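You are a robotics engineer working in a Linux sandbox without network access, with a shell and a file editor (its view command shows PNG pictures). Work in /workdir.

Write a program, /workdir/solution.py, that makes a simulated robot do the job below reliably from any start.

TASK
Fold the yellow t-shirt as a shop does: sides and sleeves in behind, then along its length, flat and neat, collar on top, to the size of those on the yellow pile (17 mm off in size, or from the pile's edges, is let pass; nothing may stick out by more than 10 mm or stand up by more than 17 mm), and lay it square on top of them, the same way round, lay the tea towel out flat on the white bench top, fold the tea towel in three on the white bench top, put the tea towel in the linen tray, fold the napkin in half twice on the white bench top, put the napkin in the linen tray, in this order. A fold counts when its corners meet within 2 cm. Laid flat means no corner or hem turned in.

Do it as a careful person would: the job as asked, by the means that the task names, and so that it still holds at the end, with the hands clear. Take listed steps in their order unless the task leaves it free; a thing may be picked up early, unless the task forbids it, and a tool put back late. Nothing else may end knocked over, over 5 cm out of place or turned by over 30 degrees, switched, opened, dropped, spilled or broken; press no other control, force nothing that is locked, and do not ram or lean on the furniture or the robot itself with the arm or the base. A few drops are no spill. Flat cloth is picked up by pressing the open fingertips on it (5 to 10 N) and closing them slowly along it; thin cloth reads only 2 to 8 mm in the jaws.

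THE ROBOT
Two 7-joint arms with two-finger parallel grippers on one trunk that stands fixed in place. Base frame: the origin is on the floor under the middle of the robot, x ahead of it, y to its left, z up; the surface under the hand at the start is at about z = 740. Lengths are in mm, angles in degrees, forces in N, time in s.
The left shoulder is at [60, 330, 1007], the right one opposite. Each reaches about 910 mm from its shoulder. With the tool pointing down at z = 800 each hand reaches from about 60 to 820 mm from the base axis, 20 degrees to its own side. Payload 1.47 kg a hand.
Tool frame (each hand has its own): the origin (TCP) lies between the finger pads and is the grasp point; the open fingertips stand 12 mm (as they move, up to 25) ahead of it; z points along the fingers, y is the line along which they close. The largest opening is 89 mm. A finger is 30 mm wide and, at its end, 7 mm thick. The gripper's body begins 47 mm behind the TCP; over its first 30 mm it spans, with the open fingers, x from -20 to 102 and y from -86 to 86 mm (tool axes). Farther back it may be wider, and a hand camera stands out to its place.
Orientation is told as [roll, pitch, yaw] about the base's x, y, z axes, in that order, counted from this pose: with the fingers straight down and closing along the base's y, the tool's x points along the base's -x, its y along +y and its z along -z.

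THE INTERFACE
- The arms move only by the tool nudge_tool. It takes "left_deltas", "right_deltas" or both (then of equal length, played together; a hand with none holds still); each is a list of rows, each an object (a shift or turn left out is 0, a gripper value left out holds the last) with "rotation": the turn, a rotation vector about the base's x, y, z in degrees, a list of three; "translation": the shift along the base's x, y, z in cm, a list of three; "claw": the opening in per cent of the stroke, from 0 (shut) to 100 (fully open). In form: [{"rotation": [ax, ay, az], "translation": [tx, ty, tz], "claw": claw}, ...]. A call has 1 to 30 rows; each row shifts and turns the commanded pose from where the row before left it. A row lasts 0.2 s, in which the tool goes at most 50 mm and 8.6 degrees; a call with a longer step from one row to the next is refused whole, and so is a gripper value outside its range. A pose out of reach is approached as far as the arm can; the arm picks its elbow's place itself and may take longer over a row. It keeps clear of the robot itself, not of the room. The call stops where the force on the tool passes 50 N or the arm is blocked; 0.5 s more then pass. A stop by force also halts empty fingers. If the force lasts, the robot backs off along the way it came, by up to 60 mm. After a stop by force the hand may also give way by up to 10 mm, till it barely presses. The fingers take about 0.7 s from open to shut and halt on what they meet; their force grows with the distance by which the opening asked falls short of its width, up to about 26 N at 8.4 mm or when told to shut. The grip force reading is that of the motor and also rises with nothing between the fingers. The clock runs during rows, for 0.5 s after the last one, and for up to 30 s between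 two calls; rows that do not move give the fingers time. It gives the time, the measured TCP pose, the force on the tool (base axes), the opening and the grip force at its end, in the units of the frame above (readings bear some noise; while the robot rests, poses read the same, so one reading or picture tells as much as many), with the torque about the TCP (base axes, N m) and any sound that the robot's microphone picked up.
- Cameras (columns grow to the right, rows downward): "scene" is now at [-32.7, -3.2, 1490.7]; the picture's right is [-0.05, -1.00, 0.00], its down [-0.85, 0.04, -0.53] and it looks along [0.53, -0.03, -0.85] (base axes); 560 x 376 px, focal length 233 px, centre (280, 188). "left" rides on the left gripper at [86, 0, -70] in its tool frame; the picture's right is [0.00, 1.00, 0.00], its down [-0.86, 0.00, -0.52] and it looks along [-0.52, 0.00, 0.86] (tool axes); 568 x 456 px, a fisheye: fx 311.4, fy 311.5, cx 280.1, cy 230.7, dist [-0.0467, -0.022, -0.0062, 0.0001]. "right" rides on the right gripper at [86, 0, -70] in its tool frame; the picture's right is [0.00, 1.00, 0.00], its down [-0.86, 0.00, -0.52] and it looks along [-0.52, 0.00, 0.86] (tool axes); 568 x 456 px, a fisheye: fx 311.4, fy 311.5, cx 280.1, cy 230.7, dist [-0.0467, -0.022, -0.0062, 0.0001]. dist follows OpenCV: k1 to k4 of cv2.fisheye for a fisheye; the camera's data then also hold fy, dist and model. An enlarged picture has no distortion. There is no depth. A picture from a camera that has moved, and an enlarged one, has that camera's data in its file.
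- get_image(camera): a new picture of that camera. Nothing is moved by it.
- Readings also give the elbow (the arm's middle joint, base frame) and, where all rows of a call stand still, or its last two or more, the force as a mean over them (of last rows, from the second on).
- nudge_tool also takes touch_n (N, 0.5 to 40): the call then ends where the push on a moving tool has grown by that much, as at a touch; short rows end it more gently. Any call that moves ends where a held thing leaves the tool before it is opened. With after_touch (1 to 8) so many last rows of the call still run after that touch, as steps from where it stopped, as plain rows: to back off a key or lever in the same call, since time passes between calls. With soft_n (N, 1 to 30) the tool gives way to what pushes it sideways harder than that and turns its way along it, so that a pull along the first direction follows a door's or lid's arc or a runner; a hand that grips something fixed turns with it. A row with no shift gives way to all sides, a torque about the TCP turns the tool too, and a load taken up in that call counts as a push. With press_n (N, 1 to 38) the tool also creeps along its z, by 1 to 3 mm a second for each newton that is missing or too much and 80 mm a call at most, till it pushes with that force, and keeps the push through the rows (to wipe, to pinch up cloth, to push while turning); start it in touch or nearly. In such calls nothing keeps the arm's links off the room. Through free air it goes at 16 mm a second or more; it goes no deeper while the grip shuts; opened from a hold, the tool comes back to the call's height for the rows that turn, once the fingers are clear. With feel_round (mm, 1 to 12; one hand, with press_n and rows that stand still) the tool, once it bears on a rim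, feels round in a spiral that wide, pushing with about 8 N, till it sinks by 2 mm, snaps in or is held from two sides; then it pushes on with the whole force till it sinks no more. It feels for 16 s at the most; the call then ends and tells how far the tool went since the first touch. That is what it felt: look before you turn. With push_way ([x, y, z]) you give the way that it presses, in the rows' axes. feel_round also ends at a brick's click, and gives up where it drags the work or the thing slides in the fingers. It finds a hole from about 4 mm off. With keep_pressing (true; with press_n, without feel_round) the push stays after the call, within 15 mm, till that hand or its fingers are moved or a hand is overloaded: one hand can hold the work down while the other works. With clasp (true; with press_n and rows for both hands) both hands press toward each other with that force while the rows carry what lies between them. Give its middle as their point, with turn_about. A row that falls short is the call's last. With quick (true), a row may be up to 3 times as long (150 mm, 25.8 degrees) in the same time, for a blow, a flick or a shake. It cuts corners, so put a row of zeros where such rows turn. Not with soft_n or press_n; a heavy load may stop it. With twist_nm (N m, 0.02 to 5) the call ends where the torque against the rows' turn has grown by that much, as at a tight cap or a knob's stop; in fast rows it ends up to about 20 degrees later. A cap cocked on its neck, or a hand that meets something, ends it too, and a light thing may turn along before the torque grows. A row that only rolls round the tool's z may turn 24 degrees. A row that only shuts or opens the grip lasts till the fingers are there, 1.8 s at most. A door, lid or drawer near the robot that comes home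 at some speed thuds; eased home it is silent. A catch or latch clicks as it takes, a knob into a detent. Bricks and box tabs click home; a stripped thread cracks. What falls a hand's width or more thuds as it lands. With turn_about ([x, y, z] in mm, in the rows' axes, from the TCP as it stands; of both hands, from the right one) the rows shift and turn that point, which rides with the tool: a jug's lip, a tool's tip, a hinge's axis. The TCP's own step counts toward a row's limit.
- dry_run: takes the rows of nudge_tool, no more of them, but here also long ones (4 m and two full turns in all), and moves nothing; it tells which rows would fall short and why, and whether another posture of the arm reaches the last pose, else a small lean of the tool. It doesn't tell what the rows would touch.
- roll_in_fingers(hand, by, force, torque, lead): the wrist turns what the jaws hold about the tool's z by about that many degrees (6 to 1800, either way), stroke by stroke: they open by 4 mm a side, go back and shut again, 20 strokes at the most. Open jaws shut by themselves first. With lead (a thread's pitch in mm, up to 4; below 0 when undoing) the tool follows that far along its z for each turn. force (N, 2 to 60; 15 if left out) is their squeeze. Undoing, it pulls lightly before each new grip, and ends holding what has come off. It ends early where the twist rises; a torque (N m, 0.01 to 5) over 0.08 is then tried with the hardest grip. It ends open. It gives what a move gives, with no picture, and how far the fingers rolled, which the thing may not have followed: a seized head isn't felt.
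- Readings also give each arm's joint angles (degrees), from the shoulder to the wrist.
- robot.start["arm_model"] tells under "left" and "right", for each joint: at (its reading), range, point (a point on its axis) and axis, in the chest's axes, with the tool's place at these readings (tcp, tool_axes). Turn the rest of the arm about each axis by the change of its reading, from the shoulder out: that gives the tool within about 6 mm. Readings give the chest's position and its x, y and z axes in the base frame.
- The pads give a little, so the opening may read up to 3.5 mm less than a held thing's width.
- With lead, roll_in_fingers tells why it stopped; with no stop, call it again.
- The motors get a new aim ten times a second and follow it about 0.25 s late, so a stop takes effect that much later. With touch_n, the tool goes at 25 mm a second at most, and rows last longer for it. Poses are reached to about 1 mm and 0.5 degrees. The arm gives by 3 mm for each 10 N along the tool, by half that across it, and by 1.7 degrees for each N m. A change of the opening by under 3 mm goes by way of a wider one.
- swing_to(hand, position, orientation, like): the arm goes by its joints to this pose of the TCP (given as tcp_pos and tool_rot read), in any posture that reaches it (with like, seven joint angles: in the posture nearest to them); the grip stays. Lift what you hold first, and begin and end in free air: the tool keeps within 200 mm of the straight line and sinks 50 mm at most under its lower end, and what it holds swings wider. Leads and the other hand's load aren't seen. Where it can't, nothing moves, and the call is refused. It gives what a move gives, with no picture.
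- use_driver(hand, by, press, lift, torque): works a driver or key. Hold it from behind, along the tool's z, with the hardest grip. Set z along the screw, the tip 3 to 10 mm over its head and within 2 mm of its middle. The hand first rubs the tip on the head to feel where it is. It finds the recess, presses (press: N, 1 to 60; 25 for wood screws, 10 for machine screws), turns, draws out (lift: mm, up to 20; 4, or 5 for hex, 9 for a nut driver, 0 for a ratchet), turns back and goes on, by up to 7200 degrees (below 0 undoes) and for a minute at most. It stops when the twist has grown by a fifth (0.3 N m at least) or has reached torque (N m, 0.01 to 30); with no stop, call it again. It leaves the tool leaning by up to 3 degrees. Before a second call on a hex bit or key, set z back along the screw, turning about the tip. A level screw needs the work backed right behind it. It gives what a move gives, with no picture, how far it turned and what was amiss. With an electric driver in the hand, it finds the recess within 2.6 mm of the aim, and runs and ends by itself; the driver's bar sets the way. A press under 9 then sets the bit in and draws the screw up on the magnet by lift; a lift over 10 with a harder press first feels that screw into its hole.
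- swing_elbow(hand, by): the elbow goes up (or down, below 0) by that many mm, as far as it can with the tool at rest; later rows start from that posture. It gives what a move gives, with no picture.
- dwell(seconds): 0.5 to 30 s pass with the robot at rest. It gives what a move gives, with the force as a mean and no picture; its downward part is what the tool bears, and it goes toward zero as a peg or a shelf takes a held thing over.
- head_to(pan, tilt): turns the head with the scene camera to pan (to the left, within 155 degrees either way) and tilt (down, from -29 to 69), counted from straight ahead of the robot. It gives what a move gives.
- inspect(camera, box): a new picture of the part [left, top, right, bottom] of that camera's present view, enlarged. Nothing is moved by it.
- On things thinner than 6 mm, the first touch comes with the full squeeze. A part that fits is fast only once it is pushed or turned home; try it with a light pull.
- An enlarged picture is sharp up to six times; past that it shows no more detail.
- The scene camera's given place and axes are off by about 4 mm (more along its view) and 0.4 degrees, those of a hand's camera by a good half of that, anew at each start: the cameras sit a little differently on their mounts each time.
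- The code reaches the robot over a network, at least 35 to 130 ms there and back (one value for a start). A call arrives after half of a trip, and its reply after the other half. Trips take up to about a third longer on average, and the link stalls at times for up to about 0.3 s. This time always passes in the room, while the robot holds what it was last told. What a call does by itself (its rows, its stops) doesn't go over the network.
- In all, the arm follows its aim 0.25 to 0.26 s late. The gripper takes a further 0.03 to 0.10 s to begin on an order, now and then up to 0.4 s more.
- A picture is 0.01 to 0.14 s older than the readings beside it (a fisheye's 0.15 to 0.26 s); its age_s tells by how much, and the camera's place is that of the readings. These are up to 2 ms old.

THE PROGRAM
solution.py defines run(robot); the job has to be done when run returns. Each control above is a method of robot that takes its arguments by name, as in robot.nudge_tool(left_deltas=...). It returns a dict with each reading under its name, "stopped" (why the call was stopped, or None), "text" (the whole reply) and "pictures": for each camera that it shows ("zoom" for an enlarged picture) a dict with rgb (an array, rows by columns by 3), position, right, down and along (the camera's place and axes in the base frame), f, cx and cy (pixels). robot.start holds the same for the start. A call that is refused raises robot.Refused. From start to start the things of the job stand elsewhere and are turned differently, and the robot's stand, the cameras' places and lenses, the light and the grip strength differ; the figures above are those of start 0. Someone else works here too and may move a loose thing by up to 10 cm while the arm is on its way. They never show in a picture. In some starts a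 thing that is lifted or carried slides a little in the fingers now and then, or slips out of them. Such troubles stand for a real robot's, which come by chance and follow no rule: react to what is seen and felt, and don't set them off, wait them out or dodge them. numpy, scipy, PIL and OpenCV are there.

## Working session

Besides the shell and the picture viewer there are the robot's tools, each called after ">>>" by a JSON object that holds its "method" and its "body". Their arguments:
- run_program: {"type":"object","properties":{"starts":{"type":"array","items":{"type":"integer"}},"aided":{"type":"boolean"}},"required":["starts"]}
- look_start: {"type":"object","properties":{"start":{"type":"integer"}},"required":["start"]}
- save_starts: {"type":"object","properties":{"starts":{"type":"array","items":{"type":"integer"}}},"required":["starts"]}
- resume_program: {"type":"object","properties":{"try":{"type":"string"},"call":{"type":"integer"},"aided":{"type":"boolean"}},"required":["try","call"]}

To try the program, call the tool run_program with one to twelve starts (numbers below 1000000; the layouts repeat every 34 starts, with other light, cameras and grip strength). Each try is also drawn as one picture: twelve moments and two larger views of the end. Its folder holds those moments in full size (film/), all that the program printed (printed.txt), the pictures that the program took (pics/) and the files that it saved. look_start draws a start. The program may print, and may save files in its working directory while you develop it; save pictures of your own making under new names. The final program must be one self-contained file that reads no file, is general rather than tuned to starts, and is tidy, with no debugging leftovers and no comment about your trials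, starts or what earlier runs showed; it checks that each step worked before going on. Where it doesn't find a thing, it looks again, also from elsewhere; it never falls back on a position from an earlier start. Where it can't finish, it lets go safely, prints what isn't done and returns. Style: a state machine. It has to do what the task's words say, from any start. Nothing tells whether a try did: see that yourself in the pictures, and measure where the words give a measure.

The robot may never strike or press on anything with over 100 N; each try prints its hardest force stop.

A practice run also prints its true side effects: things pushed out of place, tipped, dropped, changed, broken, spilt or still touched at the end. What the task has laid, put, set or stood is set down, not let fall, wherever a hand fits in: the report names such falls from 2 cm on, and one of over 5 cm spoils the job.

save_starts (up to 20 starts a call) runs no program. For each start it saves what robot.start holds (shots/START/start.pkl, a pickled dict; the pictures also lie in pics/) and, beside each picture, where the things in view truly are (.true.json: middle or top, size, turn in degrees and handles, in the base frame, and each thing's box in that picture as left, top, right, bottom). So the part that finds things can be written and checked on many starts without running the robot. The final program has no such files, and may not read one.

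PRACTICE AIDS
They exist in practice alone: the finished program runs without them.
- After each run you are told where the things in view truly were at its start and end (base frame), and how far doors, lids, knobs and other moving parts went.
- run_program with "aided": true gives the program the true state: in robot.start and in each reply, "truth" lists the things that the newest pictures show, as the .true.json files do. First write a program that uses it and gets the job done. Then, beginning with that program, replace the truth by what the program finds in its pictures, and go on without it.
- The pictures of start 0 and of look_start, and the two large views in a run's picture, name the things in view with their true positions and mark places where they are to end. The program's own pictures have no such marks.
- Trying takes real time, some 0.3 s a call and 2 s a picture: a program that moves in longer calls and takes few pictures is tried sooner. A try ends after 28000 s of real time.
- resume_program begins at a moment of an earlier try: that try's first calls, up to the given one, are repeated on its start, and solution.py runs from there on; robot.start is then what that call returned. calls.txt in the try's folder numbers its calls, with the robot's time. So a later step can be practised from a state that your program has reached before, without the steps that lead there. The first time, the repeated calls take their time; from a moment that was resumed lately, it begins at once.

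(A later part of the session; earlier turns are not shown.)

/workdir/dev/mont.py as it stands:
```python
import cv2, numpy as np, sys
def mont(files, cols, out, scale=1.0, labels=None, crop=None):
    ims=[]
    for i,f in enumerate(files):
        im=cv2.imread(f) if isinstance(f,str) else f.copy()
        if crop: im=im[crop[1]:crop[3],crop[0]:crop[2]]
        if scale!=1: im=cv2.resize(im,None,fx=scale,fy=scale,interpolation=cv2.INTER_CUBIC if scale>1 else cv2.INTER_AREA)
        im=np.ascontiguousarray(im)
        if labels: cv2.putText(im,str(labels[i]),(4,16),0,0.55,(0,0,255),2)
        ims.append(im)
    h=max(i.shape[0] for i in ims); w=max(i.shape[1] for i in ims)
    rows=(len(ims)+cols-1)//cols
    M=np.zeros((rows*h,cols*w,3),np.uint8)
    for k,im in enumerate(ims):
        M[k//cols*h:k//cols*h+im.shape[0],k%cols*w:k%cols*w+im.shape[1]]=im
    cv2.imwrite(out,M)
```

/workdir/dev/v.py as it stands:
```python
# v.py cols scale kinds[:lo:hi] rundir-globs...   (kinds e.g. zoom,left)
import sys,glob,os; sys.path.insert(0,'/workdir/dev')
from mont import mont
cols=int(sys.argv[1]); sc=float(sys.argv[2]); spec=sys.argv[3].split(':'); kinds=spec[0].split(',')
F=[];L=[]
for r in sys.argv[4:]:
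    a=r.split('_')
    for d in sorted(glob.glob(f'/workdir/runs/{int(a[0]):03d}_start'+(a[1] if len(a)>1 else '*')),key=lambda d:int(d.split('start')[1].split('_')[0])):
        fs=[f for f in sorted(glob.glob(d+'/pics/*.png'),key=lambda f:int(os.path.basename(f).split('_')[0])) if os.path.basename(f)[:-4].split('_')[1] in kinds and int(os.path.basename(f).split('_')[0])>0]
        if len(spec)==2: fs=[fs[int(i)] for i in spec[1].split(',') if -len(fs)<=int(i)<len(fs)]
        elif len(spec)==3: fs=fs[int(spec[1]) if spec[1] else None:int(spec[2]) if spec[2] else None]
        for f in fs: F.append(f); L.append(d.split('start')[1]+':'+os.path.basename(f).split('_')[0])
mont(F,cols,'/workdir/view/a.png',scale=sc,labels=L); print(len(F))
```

>>> {"method": "run_program", "body": {"starts": [20,31,32,13,6,4,15,26,27,14,22,18], "aided": true}}

```text
start 20: the program ran to its end; ended at 112 s after 54 calls; force stops 0; side effects: none; picture: runs/009_start20/film.png
truly, at the start (base frame, mm): yellow t-shirt middle [506.0, 20.0, 742.0], its own corners (two of the hem, then the upper outer ends) [[274.0, 187.0, 742.0], [275.0, -146.0, 742.0], [621.0, -232.0, 743.0], [621.0, 273.0, 743.0]], the middle of its top edge [709.0, 20.0, 742.0], 100% lying open; tea towel middle [407.0, 383.0, 758.0], its own corners [[350.0, 450.0, 741.0], [437.0, 518.0, 752.0], [457.0, 267.0, 741.0], [330.0, 255.0, 741.0]], 28% lying open; white bench top top [615.0, 20.0, 740.0], turned 90.0 degrees; tray top [659.0, 493.0, 745.0], turned 97.0 degrees; napkin middle [456.0, -398.0, 740.0], its own corners [[331.0, -254.0, 740.0], [312.0, -523.0, 740.0], [581.0, -542.0, 740.0], [600.0, -273.0, 740.0]], 100% lying open
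truly, at the end (base frame, mm): yellow t-shirt middle [506.0, 20.0, 742.0], its own corners (two of the hem, then the upper outer ends) [[274.0, 187.0, 742.0], [275.0, -146.0, 742.0], [621.0, -232.0, 743.0], [621.0, 273.0, 743.0]], the middle of its top edge [709.0, 20.0, 742.0], 100% lying open; tea towel middle [407.0, 383.0, 758.0], its own corners [[350.0, 450.0, 741.0], [437.0, 518.0, 752.0], [457.0, 267.0, 741.0], [330.0, 255.0, 741.0]], 28% lying open; white bench top top [615.0, 20.0, 740.0], turned 90.0 degrees; tray top [659.0, 493.0, 745.0], turned 97.0 degrees; napkin middle [517.0, -411.0, 741.0], its own corners [[390.0, -279.0, 740.0], [401.0, -545.0, 740.0], [631.0, -521.0, 740.0], [623.0, -289.0, 740.0]], 78% lying open; folded yellow t-shirt middle [806.0, -363.0, 771.0], turned -111.0 degrees; folded yellow t-shirt middle [814.0, -359.0, 750.0], turned -114.0 degrees

start 31: the program ran to its end; ended at 101 s after 54 calls; force stops 0; side effects: none; picture: runs/009_start31/film.png
truly, at the start (base frame, mm): yellow t-shirt middle [556.0, 70.0, 742.0], its own corners (two of the hem, then the upper outer ends) [[324.0, 237.0, 742.0], [325.0, -96.0, 742.0], [671.0, -182.0, 743.0], [671.0, 323.0, 743.0]], the middle of its top edge [759.0, 70.0, 742.0], 100% lying open; tea towel middle [457.0, 433.0, 758.0], its own corners [[400.0, 500.0, 741.0], [487.0, 568.0, 752.0], [507.0, 317.0, 741.0], [380.0, 305.0, 741.0]], 28% lying open; white bench top top [665.0, 70.0, 740.0], turned 90.0 degrees; tray top [713.0, 528.0, 745.0], turned -99.0 degrees; napkin middle [474.0, -366.0, 740.0], its own corners [[374.0, -203.0, 740.0], [311.0, -466.0, 740.0], [574.0, -529.0, 740.0], [637.0, -266.0, 740.0]], 100% lying open; linen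 tray middle [713.0, 528.0, 755.0], turned -99.0 degrees
truly, at the end (base frame, mm): yellow t-shirt middle [556.0, 70.0, 742.0], its own corners (two of the hem, then the upper outer ends) [[324.0, 237.0, 742.0], [325.0, -96.0, 742.0], [671.0, -182.0, 743.0], [671.0, 323.0, 743.0]], the middle of its top edge [759.0, 70.0, 742.0], 100% lying open; tea towel middle [457.0, 433.0, 758.0], its own corners [[400.0, 500.0, 741.0], [487.0, 568.0, 752.0], [507.0, 317.0, 741.0], [380.0, 305.0, 741.0]], 28% lying open; white bench top top [665.0, 70.0, 740.0], turned 90.0 degrees; tray top [713.0, 528.0, 745.0], turned -99.0 degrees; napkin middle [515.0, -379.0, 740.0], its own corners [[415.0, -222.0, 740.0], [367.0, -486.0, 747.0], [611.0, -507.0, 740.0], [659.0, -283.0, 740.0]], 87% lying open; folded yellow t-shirt middle [881.0, -226.0, 771.0], turned -86.0 degrees; folded yellow t-shirt middle [886.0, -219.0, 750.0], turned -89.0 degrees; linen tray middle [713.0, 528.0, 755.0], turned -99.0 degrees

start 32: the program ran to its end; ended at 106 s after 54 calls; force stops 0; side effects: none; picture: runs/009_start32/film.png
truly, at the start (base frame, mm): yellow t-shirt middle [506.0, 70.0, 742.0], its own corners (two of the hem, then the upper outer ends) [[275.0, 237.0, 742.0], [275.0, -96.0, 742.0], [621.0, -182.0, 743.0], [621.0, 322.0, 743.0]], the middle of its top edge [709.0, 70.0, 742.0], 100% lying open; tea towel middle [407.0, 433.0, 758.0], its own corners [[350.0, 500.0, 741.0], [438.0, 568.0, 752.0], [457.0, 317.0, 741.0], [330.0, 305.0, 741.0]], 28% lying open; white bench top top [615.0, 70.0, 740.0], turned 90.0 degrees; tray top [766.0, 603.0, 745.0], turned 135.0 degrees; napkin middle [422.0, -372.0, 740.0], its own corners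 [[322.0, -210.0, 740.0], [260.0, -472.0, 740.0], [522.0, -534.0, 740.0], [584.0, -272.0, 740.0]], 100% lying open
truly, at the end (base frame, mm): yellow t-shirt middle [506.0, 70.0, 742.0], its own corners (two of the hem, then the upper outer ends) [[275.0, 237.0, 742.0], [275.0, -96.0, 742.0], [621.0, -182.0, 743.0], [621.0, 322.0, 743.0]], the middle of its top edge [709.0, 70.0, 742.0], 100% lying open; tea towel middle [407.0, 433.0, 758.0], its own corners [[350.0, 500.0, 741.0], [438.0, 568.0, 752.0], [457.0, 317.0, 741.0], [330.0, 305.0, 741.0]], 28% lying open; white bench top top [615.0, 70.0, 740.0], turned 90.0 degrees; tray top [766.0, 603.0, 745.0], turned 135.0 degrees; napkin middle [425.0, -371.0, 741.0], its own corners [[331.0, -207.0, 740.0], [270.0, -468.0, 754.0], [520.0, -528.0, 740.0], [580.0, -278.0, 746.0]], 95% lying open; folded yellow t-shirt middle [729.0, -357.0, 771.0], turned -83.0 degrees; folded yellow t-shirt middle [728.0, -349.0, 750.0], turned -85.0 degrees

start 13: the program did not end by itself; ended at 93 s after 48 calls; force stops 0; side effects: the physics blew up; pressed on wally+ with the arm or base; pressed on show rail with the arm or base; pressed on table with the arm or base; picture: runs/009_start13/film.png
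truly, at the start (base frame, mm): yellow t-shirt middle [506.0, -30.0, 742.0], its own corners (two of the hem, then the upper outer ends) [[275.0, 137.0, 742.0], [275.0, -196.0, 742.0], [621.0, -282.0, 743.0], [621.0, 222.0, 743.0]], the middle of its top edge [709.0, -30.0, 742.0], 100% lying open; tea towel middle [407.0, 333.0, 758.0], its own corners [[350.0, 400.0, 741.0], [438.0, 468.0, 752.0], [457.0, 217.0, 741.0], [330.0, 205.0, 741.0]], 28% lying open; white bench top top [615.0, -30.0, 740.0], turned 90.0 degrees; tray top [708.0, 449.0, 745.0], turned -87.0 degrees; napkin middle [435.0, -479.0, 740.0], its own corners [[286.0, -359.0, 740.0], [315.0, -628.0, 740.0], [584.0, -599.0, 740.0], [555.0, -330.0, 740.0]], 100% lying open

start 6: the program ran to its end; ended at 94 s after 54 calls; force stops 0; side effects: none; picture: runs/009_start6/film.png
truly, at the start (base frame, mm): yellow t-shirt middle [506.0, -30.0, 742.0], its own corners (two of the hem, then the upper outer ends) [[275.0, 137.0, 742.0], [275.0, -196.0, 742.0], [621.0, -282.0, 743.0], [621.0, 223.0, 743.0]], the middle of its top edge [709.0, -30.0, 742.0], 100% lying open; tea towel middle [407.0, 333.0, 758.0], its own corners [[350.0, 400.0, 741.0], [437.0, 468.0, 752.0], [457.0, 217.0, 741.0], [330.0, 205.0, 741.0]], 28% lying open; white bench top top [615.0, -30.0, 740.0], turned 90.0 degrees; tray top [765.0, 442.0, 745.0], turned 61.0 degrees; napkin middle [425.0, -462.0, 740.0], its own corners [[277.0, -341.0, 740.0], [305.0, -610.0, 740.0], [573.0, -582.0, 740.0], [546.0, -314.0, 740.0]], 100% lying open
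truly, at the end (base frame, mm): yellow t-shirt middle [506.0, -30.0, 742.0], its own corners (two of the hem, then the upper outer ends) [[275.0, 137.0, 742.0], [275.0, -196.0, 742.0], [621.0, -282.0, 743.0], [621.0, 223.0, 743.0]], the middle of its top edge [709.0, -30.0, 742.0], 100% lying open; tea towel middle [407.0, 333.0, 758.0], its own corners [[350.0, 400.0, 741.0], [437.0, 468.0, 752.0], [457.0, 217.0, 741.0], [330.0, 205.0, 741.0]], 28% lying open; white bench top top [615.0, -30.0, 740.0], turned 90.0 degrees; tray top [765.0, 442.0, 745.0], turned 61.0 degrees; napkin middle [511.0, -480.0, 740.0], its own corners [[353.0, -383.0, 740.0], [424.0, -639.0, 740.0], [659.0, -574.0, 740.0], [594.0, -327.0, 740.0]], 88% lying open; folded yellow t-shirt middle [811.0, -400.0, 771.0], turned -82.0 degrees; folded yellow t-shirt middle [816.0, -394.0, 750.0], turned -84.0 degrees

start 4: the program ran to its end; ended at 93 s after 54 calls; force stops 0; side effects: none; picture: runs/009_start4/film.png
truly, at the start (base frame, mm): yellow t-shirt middle [506.0, -30.0, 742.0], its own corners (two of the hem, then the upper outer ends) [[275.0, 137.0, 742.0], [275.0, -196.0, 742.0], [621.0, -282.0, 743.0], [621.0, 223.0, 743.0]], the middle of its top edge [709.0, -30.0, 742.0], 100% lying open; tea towel middle [407.0, 333.0, 758.0], its own corners [[350.0, 400.0, 741.0], [437.0, 468.0, 752.0], [457.0, 217.0, 741.0], [330.0, 205.0, 741.0]], 28% lying open; white bench top top [615.0, -30.0, 740.0], turned 90.0 degrees; tray top [683.0, 450.0, 745.0], turned -74.0 degrees; napkin middle [413.0, -451.0, 740.0], its own corners [[283.0, -311.0, 740.0], [273.0, -581.0, 740.0], [543.0, -591.0, 740.0], [553.0, -321.0, 740.0]], 100% lying open; folded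 yellow t-shirt middle [828.0, -337.0, 771.0], turned -99.0 degrees; folded yellow t-shirt middle [834.0, -332.0, 750.0], turned -101.0 degrees
truly, at the end (base frame, mm): yellow t-shirt middle [506.0, -30.0, 742.0], its own corners (two of the hem, then the upper outer ends) [[275.0, 137.0, 742.0], [275.0, -196.0, 742.0], [621.0, -282.0, 743.0], [621.0, 223.0, 743.0]], the middle of its top edge [709.0, -30.0, 742.0], 100% lying open; tea towel middle [407.0, 333.0, 758.0], its own corners [[350.0, 400.0, 741.0], [437.0, 468.0, 752.0], [457.0, 217.0, 741.0], [330.0, 205.0, 741.0]], 28% lying open; white bench top top [615.0, -30.0, 740.0], turned 90.0 degrees; napkin middle [407.0, -450.0, 740.0], its own corners [[282.0, -307.0, 740.0], [268.0, -577.0, 740.0], [532.0, -588.0, 740.0], [546.0, -330.0, 740.0]], 98% lying open; folded yellow t-shirt middle [828.0, -337.0, 771.0], turned -99.0 degrees; folded yellow t-shirt middle [834.0, -332.0, 750.0], turned -101.0 degrees

start 15: the program did not end by itself; ended at 107 s after 48 calls; force stops 0; side effects: the physics blew up; ew napkin is still touched; pressed on wally+ with the arm or base; pressed on show rail with the arm or base; pressed on table with the arm or base; picture: runs/009_start15/film.png
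truly, at the start (base frame, mm): yellow t-shirt middle [456.0, 20.0, 742.0], its own corners (two of the hem, then the upper outer ends) [[225.0, 187.0, 742.0], [225.0, -146.0, 742.0], [571.0, -232.0, 743.0], [571.0, 272.0, 743.0]], the middle of its top edge [659.0, 20.0, 742.0], 100% lying open; tea towel middle [357.0, 383.0, 758.0], its own corners [[300.0, 450.0, 741.0], [388.0, 518.0, 752.0], [407.0, 267.0, 741.0], [280.0, 255.0, 741.0]], 28% lying open; white bench top top [565.0, 20.0, 740.0], turned 90.0 degrees; tray top [649.0, 594.0, 745.0], turned -178.0 degrees; napkin middle [399.0, -421.0, 740.0], its own corners [[250.0, -301.0, 740.0], [279.0, -570.0, 740.0], [548.0, -541.0, 740.0], [519.0, -272.0, 740.0]], 100% lying open; linen tray middle [649.0, 594.0, 755.0], turned -178.0 degrees

start 26: the program ran to its end; ended at 102 s after 54 calls; force stops 0; side effects: none; picture: runs/009_start26/film.png
truly, at the start (base frame, mm): yellow t-shirt middle [506.0, 20.0, 742.0], its own corners (two of the hem, then the upper outer ends) [[274.0, 187.0, 742.0], [275.0, -146.0, 742.0], [621.0, -232.0, 743.0], [621.0, 273.0, 743.0]], the middle of its top edge [709.0, 20.0, 742.0], 100% lying open; tea towel middle [407.0, 383.0, 758.0], its own corners [[350.0, 450.0, 741.0], [437.0, 518.0, 752.0], [457.0, 267.0, 741.0], [330.0, 255.0, 741.0]], 28% lying open; white bench top top [615.0, 20.0, 740.0], turned 90.0 degrees; tray top [775.0, 597.0, 745.0], turned -149.0 degrees; napkin middle [414.0, -415.0, 740.0], its own corners [[288.0, -271.0, 740.0], [271.0, -541.0, 740.0], [540.0, -558.0, 740.0], [558.0, -289.0, 740.0]], 100% lying open
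truly, at the end (base frame, mm): yellow t-shirt middle [506.0, 20.0, 742.0], its own corners (two of the hem, then the upper outer ends) [[274.0, 187.0, 742.0], [275.0, -146.0, 742.0], [621.0, -232.0, 743.0], [621.0, 273.0, 743.0]], the middle of its top edge [709.0, 20.0, 742.0], 100% lying open; tea towel middle [407.0, 383.0, 758.0], its own corners [[350.0, 450.0, 741.0], [437.0, 518.0, 752.0], [457.0, 267.0, 741.0], [330.0, 255.0, 741.0]], 28% lying open; white bench top top [615.0, 20.0, 740.0], turned 90.0 degrees; tray top [775.0, 597.0, 745.0], turned -149.0 degrees; napkin middle [446.0, -421.0, 747.0], its own corners [[321.0, -301.0, 743.0], [405.0, -504.0, 740.0], [541.0, -557.0, 742.0], [520.0, -352.0, 757.0]], 54% lying open; folded yellow t-shirt middle [696.0, -411.0, 771.0], turned -75.0 degrees; folded yellow t-shirt middle [700.0, -404.0, 750.0], turned -78.0 degrees

start 27: the program ran to its end; ended at 101 s after 54 calls; force stops 0; side effects: none; picture: runs/009_start27/film.png
truly, at the start (base frame, mm): yellow t-shirt middle [506.0, -80.0, 742.0], its own corners (two of the hem, then the upper outer ends) [[275.0, 87.0, 742.0], [275.0, -246.0, 742.0], [621.0, -332.0, 743.0], [621.0, 173.0, 743.0]], the middle of its top edge [709.0, -80.0, 742.0], 100% lying open; tea towel middle [407.0, 283.0, 758.0], its own corners [[350.0, 350.0, 741.0], [437.0, 418.0, 752.0], [457.0, 167.0, 741.0], [330.0, 155.0, 741.0]], 28% lying open; white bench top top [615.0, -80.0, 740.0], turned 90.0 degrees; tray top [727.0, 438.0, 745.0], turned 24.0 degrees; napkin middle [391.0, -523.0, 740.0], its own corners [[263.0, -381.0, 740.0], [249.0, -651.0, 740.0], [519.0, -665.0, 740.0], [533.0, -395.0, 740.0]], 100% lying open
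truly, at the end (base frame, mm): yellow t-shirt middle [506.0, -80.0, 742.0], its own corners (two of the hem, then the upper outer ends) [[275.0, 87.0, 742.0], [275.0, -246.0, 742.0], [621.0, -332.0, 743.0], [621.0, 173.0, 743.0]], the middle of its top edge [709.0, -80.0, 742.0], 100% lying open; tea towel middle [407.0, 283.0, 758.0], its own corners [[350.0, 350.0, 741.0], [437.0, 418.0, 752.0], [457.0, 167.0, 741.0], [330.0, 155.0, 741.0]], 28% lying open; white bench top top [615.0, -80.0, 740.0], turned 90.0 degrees; napkin middle [430.0, -549.0, 746.0], its own corners [[353.0, -434.0, 740.0], [379.0, -679.0, 740.0], [445.0, -606.0, 740.0], [501.0, -451.0, 740.0]], 42% lying open; folded yellow t-shirt middle [822.0, -398.0, 771.0], turned -109.0 degrees; folded yellow t-shirt middle [829.0, -394.0, 750.0], turned -112.0 degrees

start 14: the program ran to its end; ended at 97 s after 54 calls; force stops 0; side effects: none; picture: runs/009_start14/film.png
truly, at the start (base frame, mm): yellow t-shirt middle [506.0, -30.0, 742.0], its own corners (two of the hem, then the upper outer ends) [[275.0, 137.0, 742.0], [275.0, -196.0, 742.0], [621.0, -282.0, 743.0], [621.0, 222.0, 743.0]], the middle of its top edge [709.0, -30.0, 742.0], 100% lying open; tea towel middle [407.0, 333.0, 758.0], its own corners [[350.0, 400.0, 741.0], [438.0, 468.0, 752.0], [457.0, 217.0, 741.0], [330.0, 205.0, 741.0]], 28% lying open; white bench top top [615.0, -30.0, 740.0], turned 90.0 degrees; tray top [725.0, 579.0, 745.0], turned -38.0 degrees; napkin middle [396.0, -478.0, 740.0], its own corners [[242.0, -366.0, 740.0], [284.0, -632.0, 740.0], [550.0, -590.0, 740.0], [508.0, -324.0, 740.0]], 100% lying open
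truly, at the end (base frame, mm): yellow t-shirt middle [506.0, -30.0, 742.0], its own corners (two of the hem, then the upper outer ends) [[275.0, 137.0, 742.0], [275.0, -196.0, 742.0], [621.0, -282.0, 743.0], [621.0, 222.0, 743.0]], the middle of its top edge [709.0, -30.0, 742.0], 100% lying open; tea towel middle [407.0, 333.0, 758.0], its own corners [[350.0, 400.0, 741.0], [438.0, 468.0, 752.0], [457.0, 217.0, 741.0], [330.0, 205.0, 741.0]], 28% lying open; white bench top top [615.0, -30.0, 740.0], turned 90.0 degrees; tray top [725.0, 579.0, 745.0], turned -38.0 degrees; napkin middle [458.0, -531.0, 744.0], its own corners [[302.0, -434.0, 740.0], [396.0, -629.0, 743.0], [536.0, -582.0, 749.0], [533.0, -421.0, 740.0]], 76% lying open; folded yellow t-shirt middle [764.0, -403.0, 771.0], turned -76.0 degrees

start 22: the program ran to its end; ended at 98 s after 54 calls; force stops 0; side effects: none; picture: runs/009_start22/film.png
truly, at the start (base frame, mm): yellow t-shirt middle [456.0, -80.0, 742.0], its own corners (two of the hem, then the upper outer ends) [[225.0, 87.0, 742.0], [225.0, -246.0, 742.0], [571.0, -332.0, 743.0], [571.0, 173.0, 743.0]], the middle of its top edge [659.0, -80.0, 742.0], 100% lying open; tea towel middle [357.0, 283.0, 758.0], its own corners [[300.0, 350.0, 741.0], [387.0, 418.0, 752.0], [407.0, 167.0, 741.0], [280.0, 155.0, 741.0]], 28% lying open; white bench top top [565.0, -80.0, 740.0], turned 90.0 degrees; tray top [706.0, 478.0, 745.0], turned 80.0 degrees; napkin middle [379.0, -545.0, 740.0], its own corners [[278.0, -383.0, 740.0], [218.0, -646.0, 740.0], [481.0, -707.0, 740.0], [541.0, -443.0, 740.0]], 100% lying open
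truly, at the end (base frame, mm): yellow t-shirt middle [456.0, -80.0, 742.0], its own corners (two of the hem, then the upper outer ends) [[225.0, 87.0, 742.0], [225.0, -246.0, 742.0], [571.0, -332.0, 743.0], [571.0, 173.0, 743.0]], the middle of its top edge [659.0, -80.0, 742.0], 100% lying open; tea towel middle [357.0, 283.0, 758.0], its own corners [[300.0, 350.0, 741.0], [387.0, 418.0, 752.0], [407.0, 167.0, 741.0], [280.0, 155.0, 741.0]], 28% lying open; white bench top top [565.0, -80.0, 740.0], turned 90.0 degrees; tray top [706.0, 478.0, 745.0], turned 80.0 degrees; napkin middle [380.0, -578.0, 746.0], its own corners [[284.0, -427.0, 742.0], [245.0, -655.0, 741.0], [468.0, -718.0, 741.0], [521.0, -500.0, 740.0]], 77% lying open

start 18: the program ran to its end; ended at 99 s after 54 calls; force stops 0; side effects: none; picture: runs/009_start18/film.png
truly, at the start (base frame, mm): yellow t-shirt middle [456.0, 70.0, 742.0], its own corners (two of the hem, then the upper outer ends) [[224.0, 237.0, 742.0], [225.0, -96.0, 742.0], [571.0, -182.0, 743.0], [571.0, 323.0, 743.0]], the middle of its top edge [659.0, 70.0, 742.0], 100% lying open; tea towel middle [357.0, 433.0, 758.0], its own corners [[300.0, 500.0, 741.0], [387.0, 568.0, 752.0], [407.0, 317.0, 741.0], [280.0, 305.0, 741.0]], 28% lying open; white bench top top [565.0, 70.0, 740.0], turned 90.0 degrees; tray top [827.0, 401.0, 745.0], turned 88.0 degrees; napkin middle [399.0, -359.0, 740.0], its own corners [[246.0, -245.0, 740.0], [285.0, -512.0, 740.0], [552.0, -473.0, 740.0], [513.0, -206.0, 740.0]], 100% lying open
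truly, at the end (base frame, mm): yellow t-shirt middle [456.0, 70.0, 742.0], its own corners (two of the hem, then the upper outer ends) [[224.0, 237.0, 742.0], [225.0, -96.0, 742.0], [571.0, -182.0, 743.0], [571.0, 323.0, 743.0]], the middle of its top edge [659.0, 70.0, 742.0], 100% lying open; tea towel middle [357.0, 433.0, 758.0], its own corners [[300.0, 500.0, 741.0], [387.0, 568.0, 752.0], [407.0, 317.0, 741.0], [280.0, 305.0, 741.0]], 28% lying open; white bench top top [565.0, 70.0, 740.0], turned 90.0 degrees; tray top [827.0, 401.0, 745.0], turned 88.0 degrees; napkin middle [448.0, -374.0, 746.0], its own corners [[319.0, -269.0, 740.0], [386.0, -477.0, 762.0], [536.0, -442.0, 740.0], [526.0, -280.0, 765.0]], 61% lying open; folded yellow t-shirt middle [767.0, -300.0, 771.0], turned -115.0 degrees; folded yellow t-shirt middle [775.0, -297.0, 750.0], turned -117.0 degrees
```

```bash
cd /workdir; for s in 20 31 32 13 6 4 15 26 27 14 22 18; do echo == $s; grep TRIAL runs/009_start$s/log.txt | cut -c7-150; done; python3 dev/v.py 8 0.42 right:0,2,4,6 9
```

```text
== 20
0 miss w 0.0 17.3 F [0.1, -0.3, 8.4] z 765.2 top 740.0 after 740.0 0.98 None real 47 17.0
1 miss w 0.0 16.5 F [0.0, 1.9, 9.5] z 765.1 top 749.0 after 749.0 0.95 None real 99 36.7
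2 miss w 0.0 18.9 F [-1.0, -1.9, 8.7] z 765.3 top 748.0 after 748.0 0.9 None real 135 51.5
3 miss w 0.0 19.6 F [-1.1, 0.8, 8.4] z 765.2 top 747.0 after 747.0 0.85 None real 188 70.1
4 miss w 0.0 21.6 F [1.3, -0.7, 7.0] z 765.3 top 752.0 after 752.0 0.8 None real 240 91.0
5 miss w 0.0 1.8 F [-1.8, -1.0, 8.4] z 765.0 top 751.0 after 751.0 0.78 None real 296 111.7
== 31
0 miss w 0.1 22.6 F [-0.5, 0.6, 4.4] z 765.1 top 740.0 after 740.0 1.0 None real 39 15.3
1 miss w 0.1 23.3 F [-0.8, 1.1, 5.1] z 765.1 top 740.0 after 740.0 0.99 None real 74 29.0
2 miss w 0.0 11.1 F [0.1, -0.8, 3.8] z 765.0 top 746.0 after 746.0 0.95 None real 138 52.2
3 miss w 0.0 22.9 F [-0.4, 0.2, 4.2] z 765.4 top 746.0 after 746.0 0.92 None real 172 67.3
4 miss w 0.1 22.9 F [0.3, 0.3, 5.2] z 765.1 top 746.0 after 746.0 0.88 None real 206 81.9
5 miss w 0.0 3.4 F [0.4, 0.2, 5.2] z 765.2 top 747.0 after 747.0 0.87 None real 253 101.1
== 32
0 miss w 0.0 21.4 F [0.2, -0.6, 7.6] z 765.1 top 740.0 after 740.0 1.0 None real 41 14.8
1 miss w 0.0 13.9 F [-0.9, -0.5, 6.2] z 765.2 top 740.0 after 740.0 1.0 None real 88 34.1
2 miss w 0.0 19.4 F [-2.8, 0.4, 8.9] z 765.0 top 746.0 after 746.0 1.0 None real 122 48.5
3 miss w 0.0 0.6 F [-0.7, 0.6, 6.1] z 765.0 top 746.0 after 746.0 0.99 None real 173 68.7
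4 miss w 0.2 12.4 F [-1.6, -0.8, 6.4] z 765.0 top 754.0 after 754.0 0.97 None real 217 86.7
5 miss w 0.2 13.2 F [0.4, 0.6, 5.8] z 765.1 top 754.0 after 754.0 0.95 None real 260 105.6
== 13
0 miss w 0.0 19.9 F [-0.8, 0.3, 6.0] z 765.2 top 740.0 after 740.0 0.96 None real 46 18.4
1 miss w 0.1 16.9 F [0.1, 0.5, 5.8] z 765.4 top 750.0 after 750.0 0.87 None real 89 33.9
2 miss w 0.2 1.5 F [0.2, 0.0, 6.6] z 765.3 top 758.0 after 758.0 0.77 None real 148 53.4
3 miss w 0.2 17.3 F [0.2, 0.3, 5.7] z 765.4 top 759.0 after 759.0 0.69 None real 187 69.0
4 HELD w 1.7 28.0 F [-0.4, 1.5, 6.8] z 765.4 top 811.0 after 768.0 0.62 None real 240 85.5
== 6
0 miss w 0.2 17.1 F [-1.0, -0.1, 6.1] z 765.4 top 740.0 after 740.0 1.0 None real 42 18.0
1 miss w 0.0 16.2 F [-1.8, 0.8, 7.6] z 765.4 top 740.0 after 740.0 1.0 None real 80 33.3
2 miss w 0.1 16.7 F [-1.1, 0.4, 7.1] z 765.4 top 740.0 after 740.0 0.95 None real 115 47.5
3 miss w 0.2 16.5 F [-1.7, 1.1, 7.1] z 765.4 top 740.0 after 740.0 0.93 None real 151 62.7
4 miss w 0.2 15.3 F [-1.5, 0.6, 7.4] z 765.5 top 740.0 after 740.0 0.91 None real 184 77.7
5 miss w 0.0 15.9 F [0.6, 0.5, 5.6] z 765.4 top 740.0 after 740.0 0.88 None real 223 93.7
== 4
0 miss w 0.0 21.7 F [1.3, 0.0, 7.4] z 764.6 top 740.0 after 740.0 1.0 None real 35 16.8
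1 miss w 0.1 21.6 F [-1.5, -0.9, 6.6] z 764.8 top 740.0 after 740.0 1.0 None real 66 32.1
2 miss w 0.0 19.9 F [-3.4, 1.4, 9.1] z 764.6 top 740.0 after 740.0 1.0 None real 106 47.8
3 miss w 0.0 22.5 F [0.6, 1.0, 7.1] z 764.6 top 740.0 after 740.0 1.0 None real 139 61.2
4 miss w 0.0 22.6 F [-1.7, -0.5, 8.0] z 764.6 top 740.0 after 740.0 0.99 None real 168 76.2
5 miss w 0.0 21.8 F [2.0, 1.0, 6.7] z 764.5 top 740.0 after 740.0 0.98 None real 202 92.5
== 15
0 miss w 0.0 22.4 F [-0.1, 0.1, 6.6] z 765.4 top 741.0 after 741.0 0.98 None real 52 21.0
1 HELD w 1.5 26.9 F [-1.3, 0.5, 6.6] z 765.7 top 793.0 after 754.0 0.91 None real 107 38.6
2 HELD w 1.7 26.6 F [-0.7, -0.3, 6.6] z 765.3 top 800.0 after 761.0 0.87 None real 164 56.3
3 HELD w 2.2 26.8 F [1.2, 0.2, 6.4] z 765.7 top 797.0 after 761.0 0.79 None real 262 85.5
4 HELD w 1.4 27.2 F [-0.3, 0.9, 8.4] z 765.2 top 798.0 after 759.0 0.76 None real 302 99.6
== 26
0 HELD w 1.6 26.2 F [-0.2, 1.1, 7.9] z 765.6 top 806.0 after 765.0 0.9 None real 58 20.3
1 HELD w 2.1 12.5 F [-0.3, 1.1, 4.0] z 765.8 top 806.0 after 770.0 0.78 None real 123 41.3
2 HELD w 1.7 25.8 F [0.7, 0.9, 3.3] z 765.6 top 801.0 after 768.0 0.76 None real 165 54.5
3 HELD w 1.8 25.7 F [-0.7, 0.4, 6.4] z 765.7 top 809.0 after 780.0 0.55 None real 224 70.7
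4 HELD w 1.0 25.6 F [0.5, -0.4, 5.8] z 765.7 top 798.0 after 778.0 0.59 None real 258 82.8
5 HELD w 2.2 26.0 F [0.0, 1.4, 6.0] z 765.6 top 806.0 after 777.0 0.54 None real 314 101.8
== 27
0 HELD w 1.1 28.1 F [-0.4, 0.4, 6.9] z 765.7 top 785.0 after 756.0 0.86 None real 60 16.5
1 HELD w 1.6 28.2 F [-1.9, 0.1, 6.6] z 765.7 top 796.0 after 756.0 0.75 None real 110 31.6
2 HELD w 1.6 27.8 F [0.1, -0.7, 5.9] z 765.7 top 800.0 after 764.0 0.61 None real 164 46.4
3 HELD w 2.0 27.9 F [-0.4, 1.0, 4.2] z 765.7 top 805.0 after 768.0 0.45 None real 230 62.5
4 HELD w 1.5 27.7 F [-0.8, 0.5, 6.3] z 765.7 top 790.0 after 769.0 0.42 None real 295 80.3
5 miss w 0.0 1.1 F [-1.7, 0.8, 5.5] z 764.5 top 769.0 after 769.0 0.42 None real 335 100.5
== 14
0 miss w 0.0 20.5 F [-2.0, 0.3, 8.7] z 765.4 top 740.0 after 740.0 1.0 None real 43 19.3
1 HELD w 0.7 28.3 F [-1.5, -1.1, 7.3] z 765.5 top 782.0 after 749.0 0.96 None real 98 36.2
2 HELD w 1.5 27.7 F [-1.2, 1.8, 8.7] z 765.6 top 797.0 after 758.0 0.91 None real 143 51.1
3 HELD w 1.2 27.9 F [-0.8, -1.1, 6.1] z 765.6 top 786.0 after 757.0 0.89 None real 193 65.4
4 HELD w 1.8 27.7 F [-1.4, 0.3, 6.5] z 765.8 top 804.0 after 771.0 0.79 None real 249 82.8
5 HELD w 1.5 27.9 F [0.4, 1.1, 6.8] z 765.2 top 814.0 after 773.0 0.76 None real 291 97.3
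== 22
0 miss w 59.5 0.1 F [0.3, -1.2, 1.3] z 761.2 top 740.0 after 740.0 1.0 stopped in row 10 (right hand): the held thing left the tool; the command
1 miss w 0.1 19.5 F [1.3, 1.7, 7.5] z 764.9 top 752.0 after 752.0 0.96 None real 83 33.7
2 HELD w 1.5 26.9 F [-0.4, 1.9, 6.8] z 764.8 top 791.0 after 763.0 0.88 None real 130 49.3
3 HELD w 1.6 27.6 F [-0.9, 0.6, 5.9] z 764.5 top 795.0 after 769.0 0.8 None real 176 65.5
4 HELD w 1.7 27.7 F [1.1, -1.4, 6.8] z 764.8 top 786.0 after 762.0 0.81 None real 222 82.0
5 HELD w 2.0 27.6 F [-0.7, 0.5, 7.9] z 764.6 top 796.0 after 770.0 0.77 None real 264 97.5
== 18
0 HELD w 1.7 27.8 F [-1.5, -0.7, 5.7] z 765.7 top 798.0 after 756.0 0.99 None real 50 17.3
1 HELD w 1.5 27.6 F [0.5, 0.6, 6.5] z 765.8 top 804.0 after 767.0 0.85 None real 96 31.7
2 HELD w 1.7 27.3 F [-1.9, 1.3, 9.4] z 765.5 top 797.0 after 756.0 0.9 None real 153 46.5
3 HELD w 1.8 28.1 F [-0.3, -0.4, 7.5] z 765.8 top 802.0 after 769.0 0.78 None real 203 60.2
4 miss w 0.0 14.5 F [-2.4, 0.6, 7.7] z 765.4 top 764.0 after 764.0 0.71 None real 262 78.7
5 HELD w 1.5 27.6 F [-1.6, 0.4, 5.8] z 765.6 top 804.0 after 770.0 0.61 None real 329 99.4
48
```

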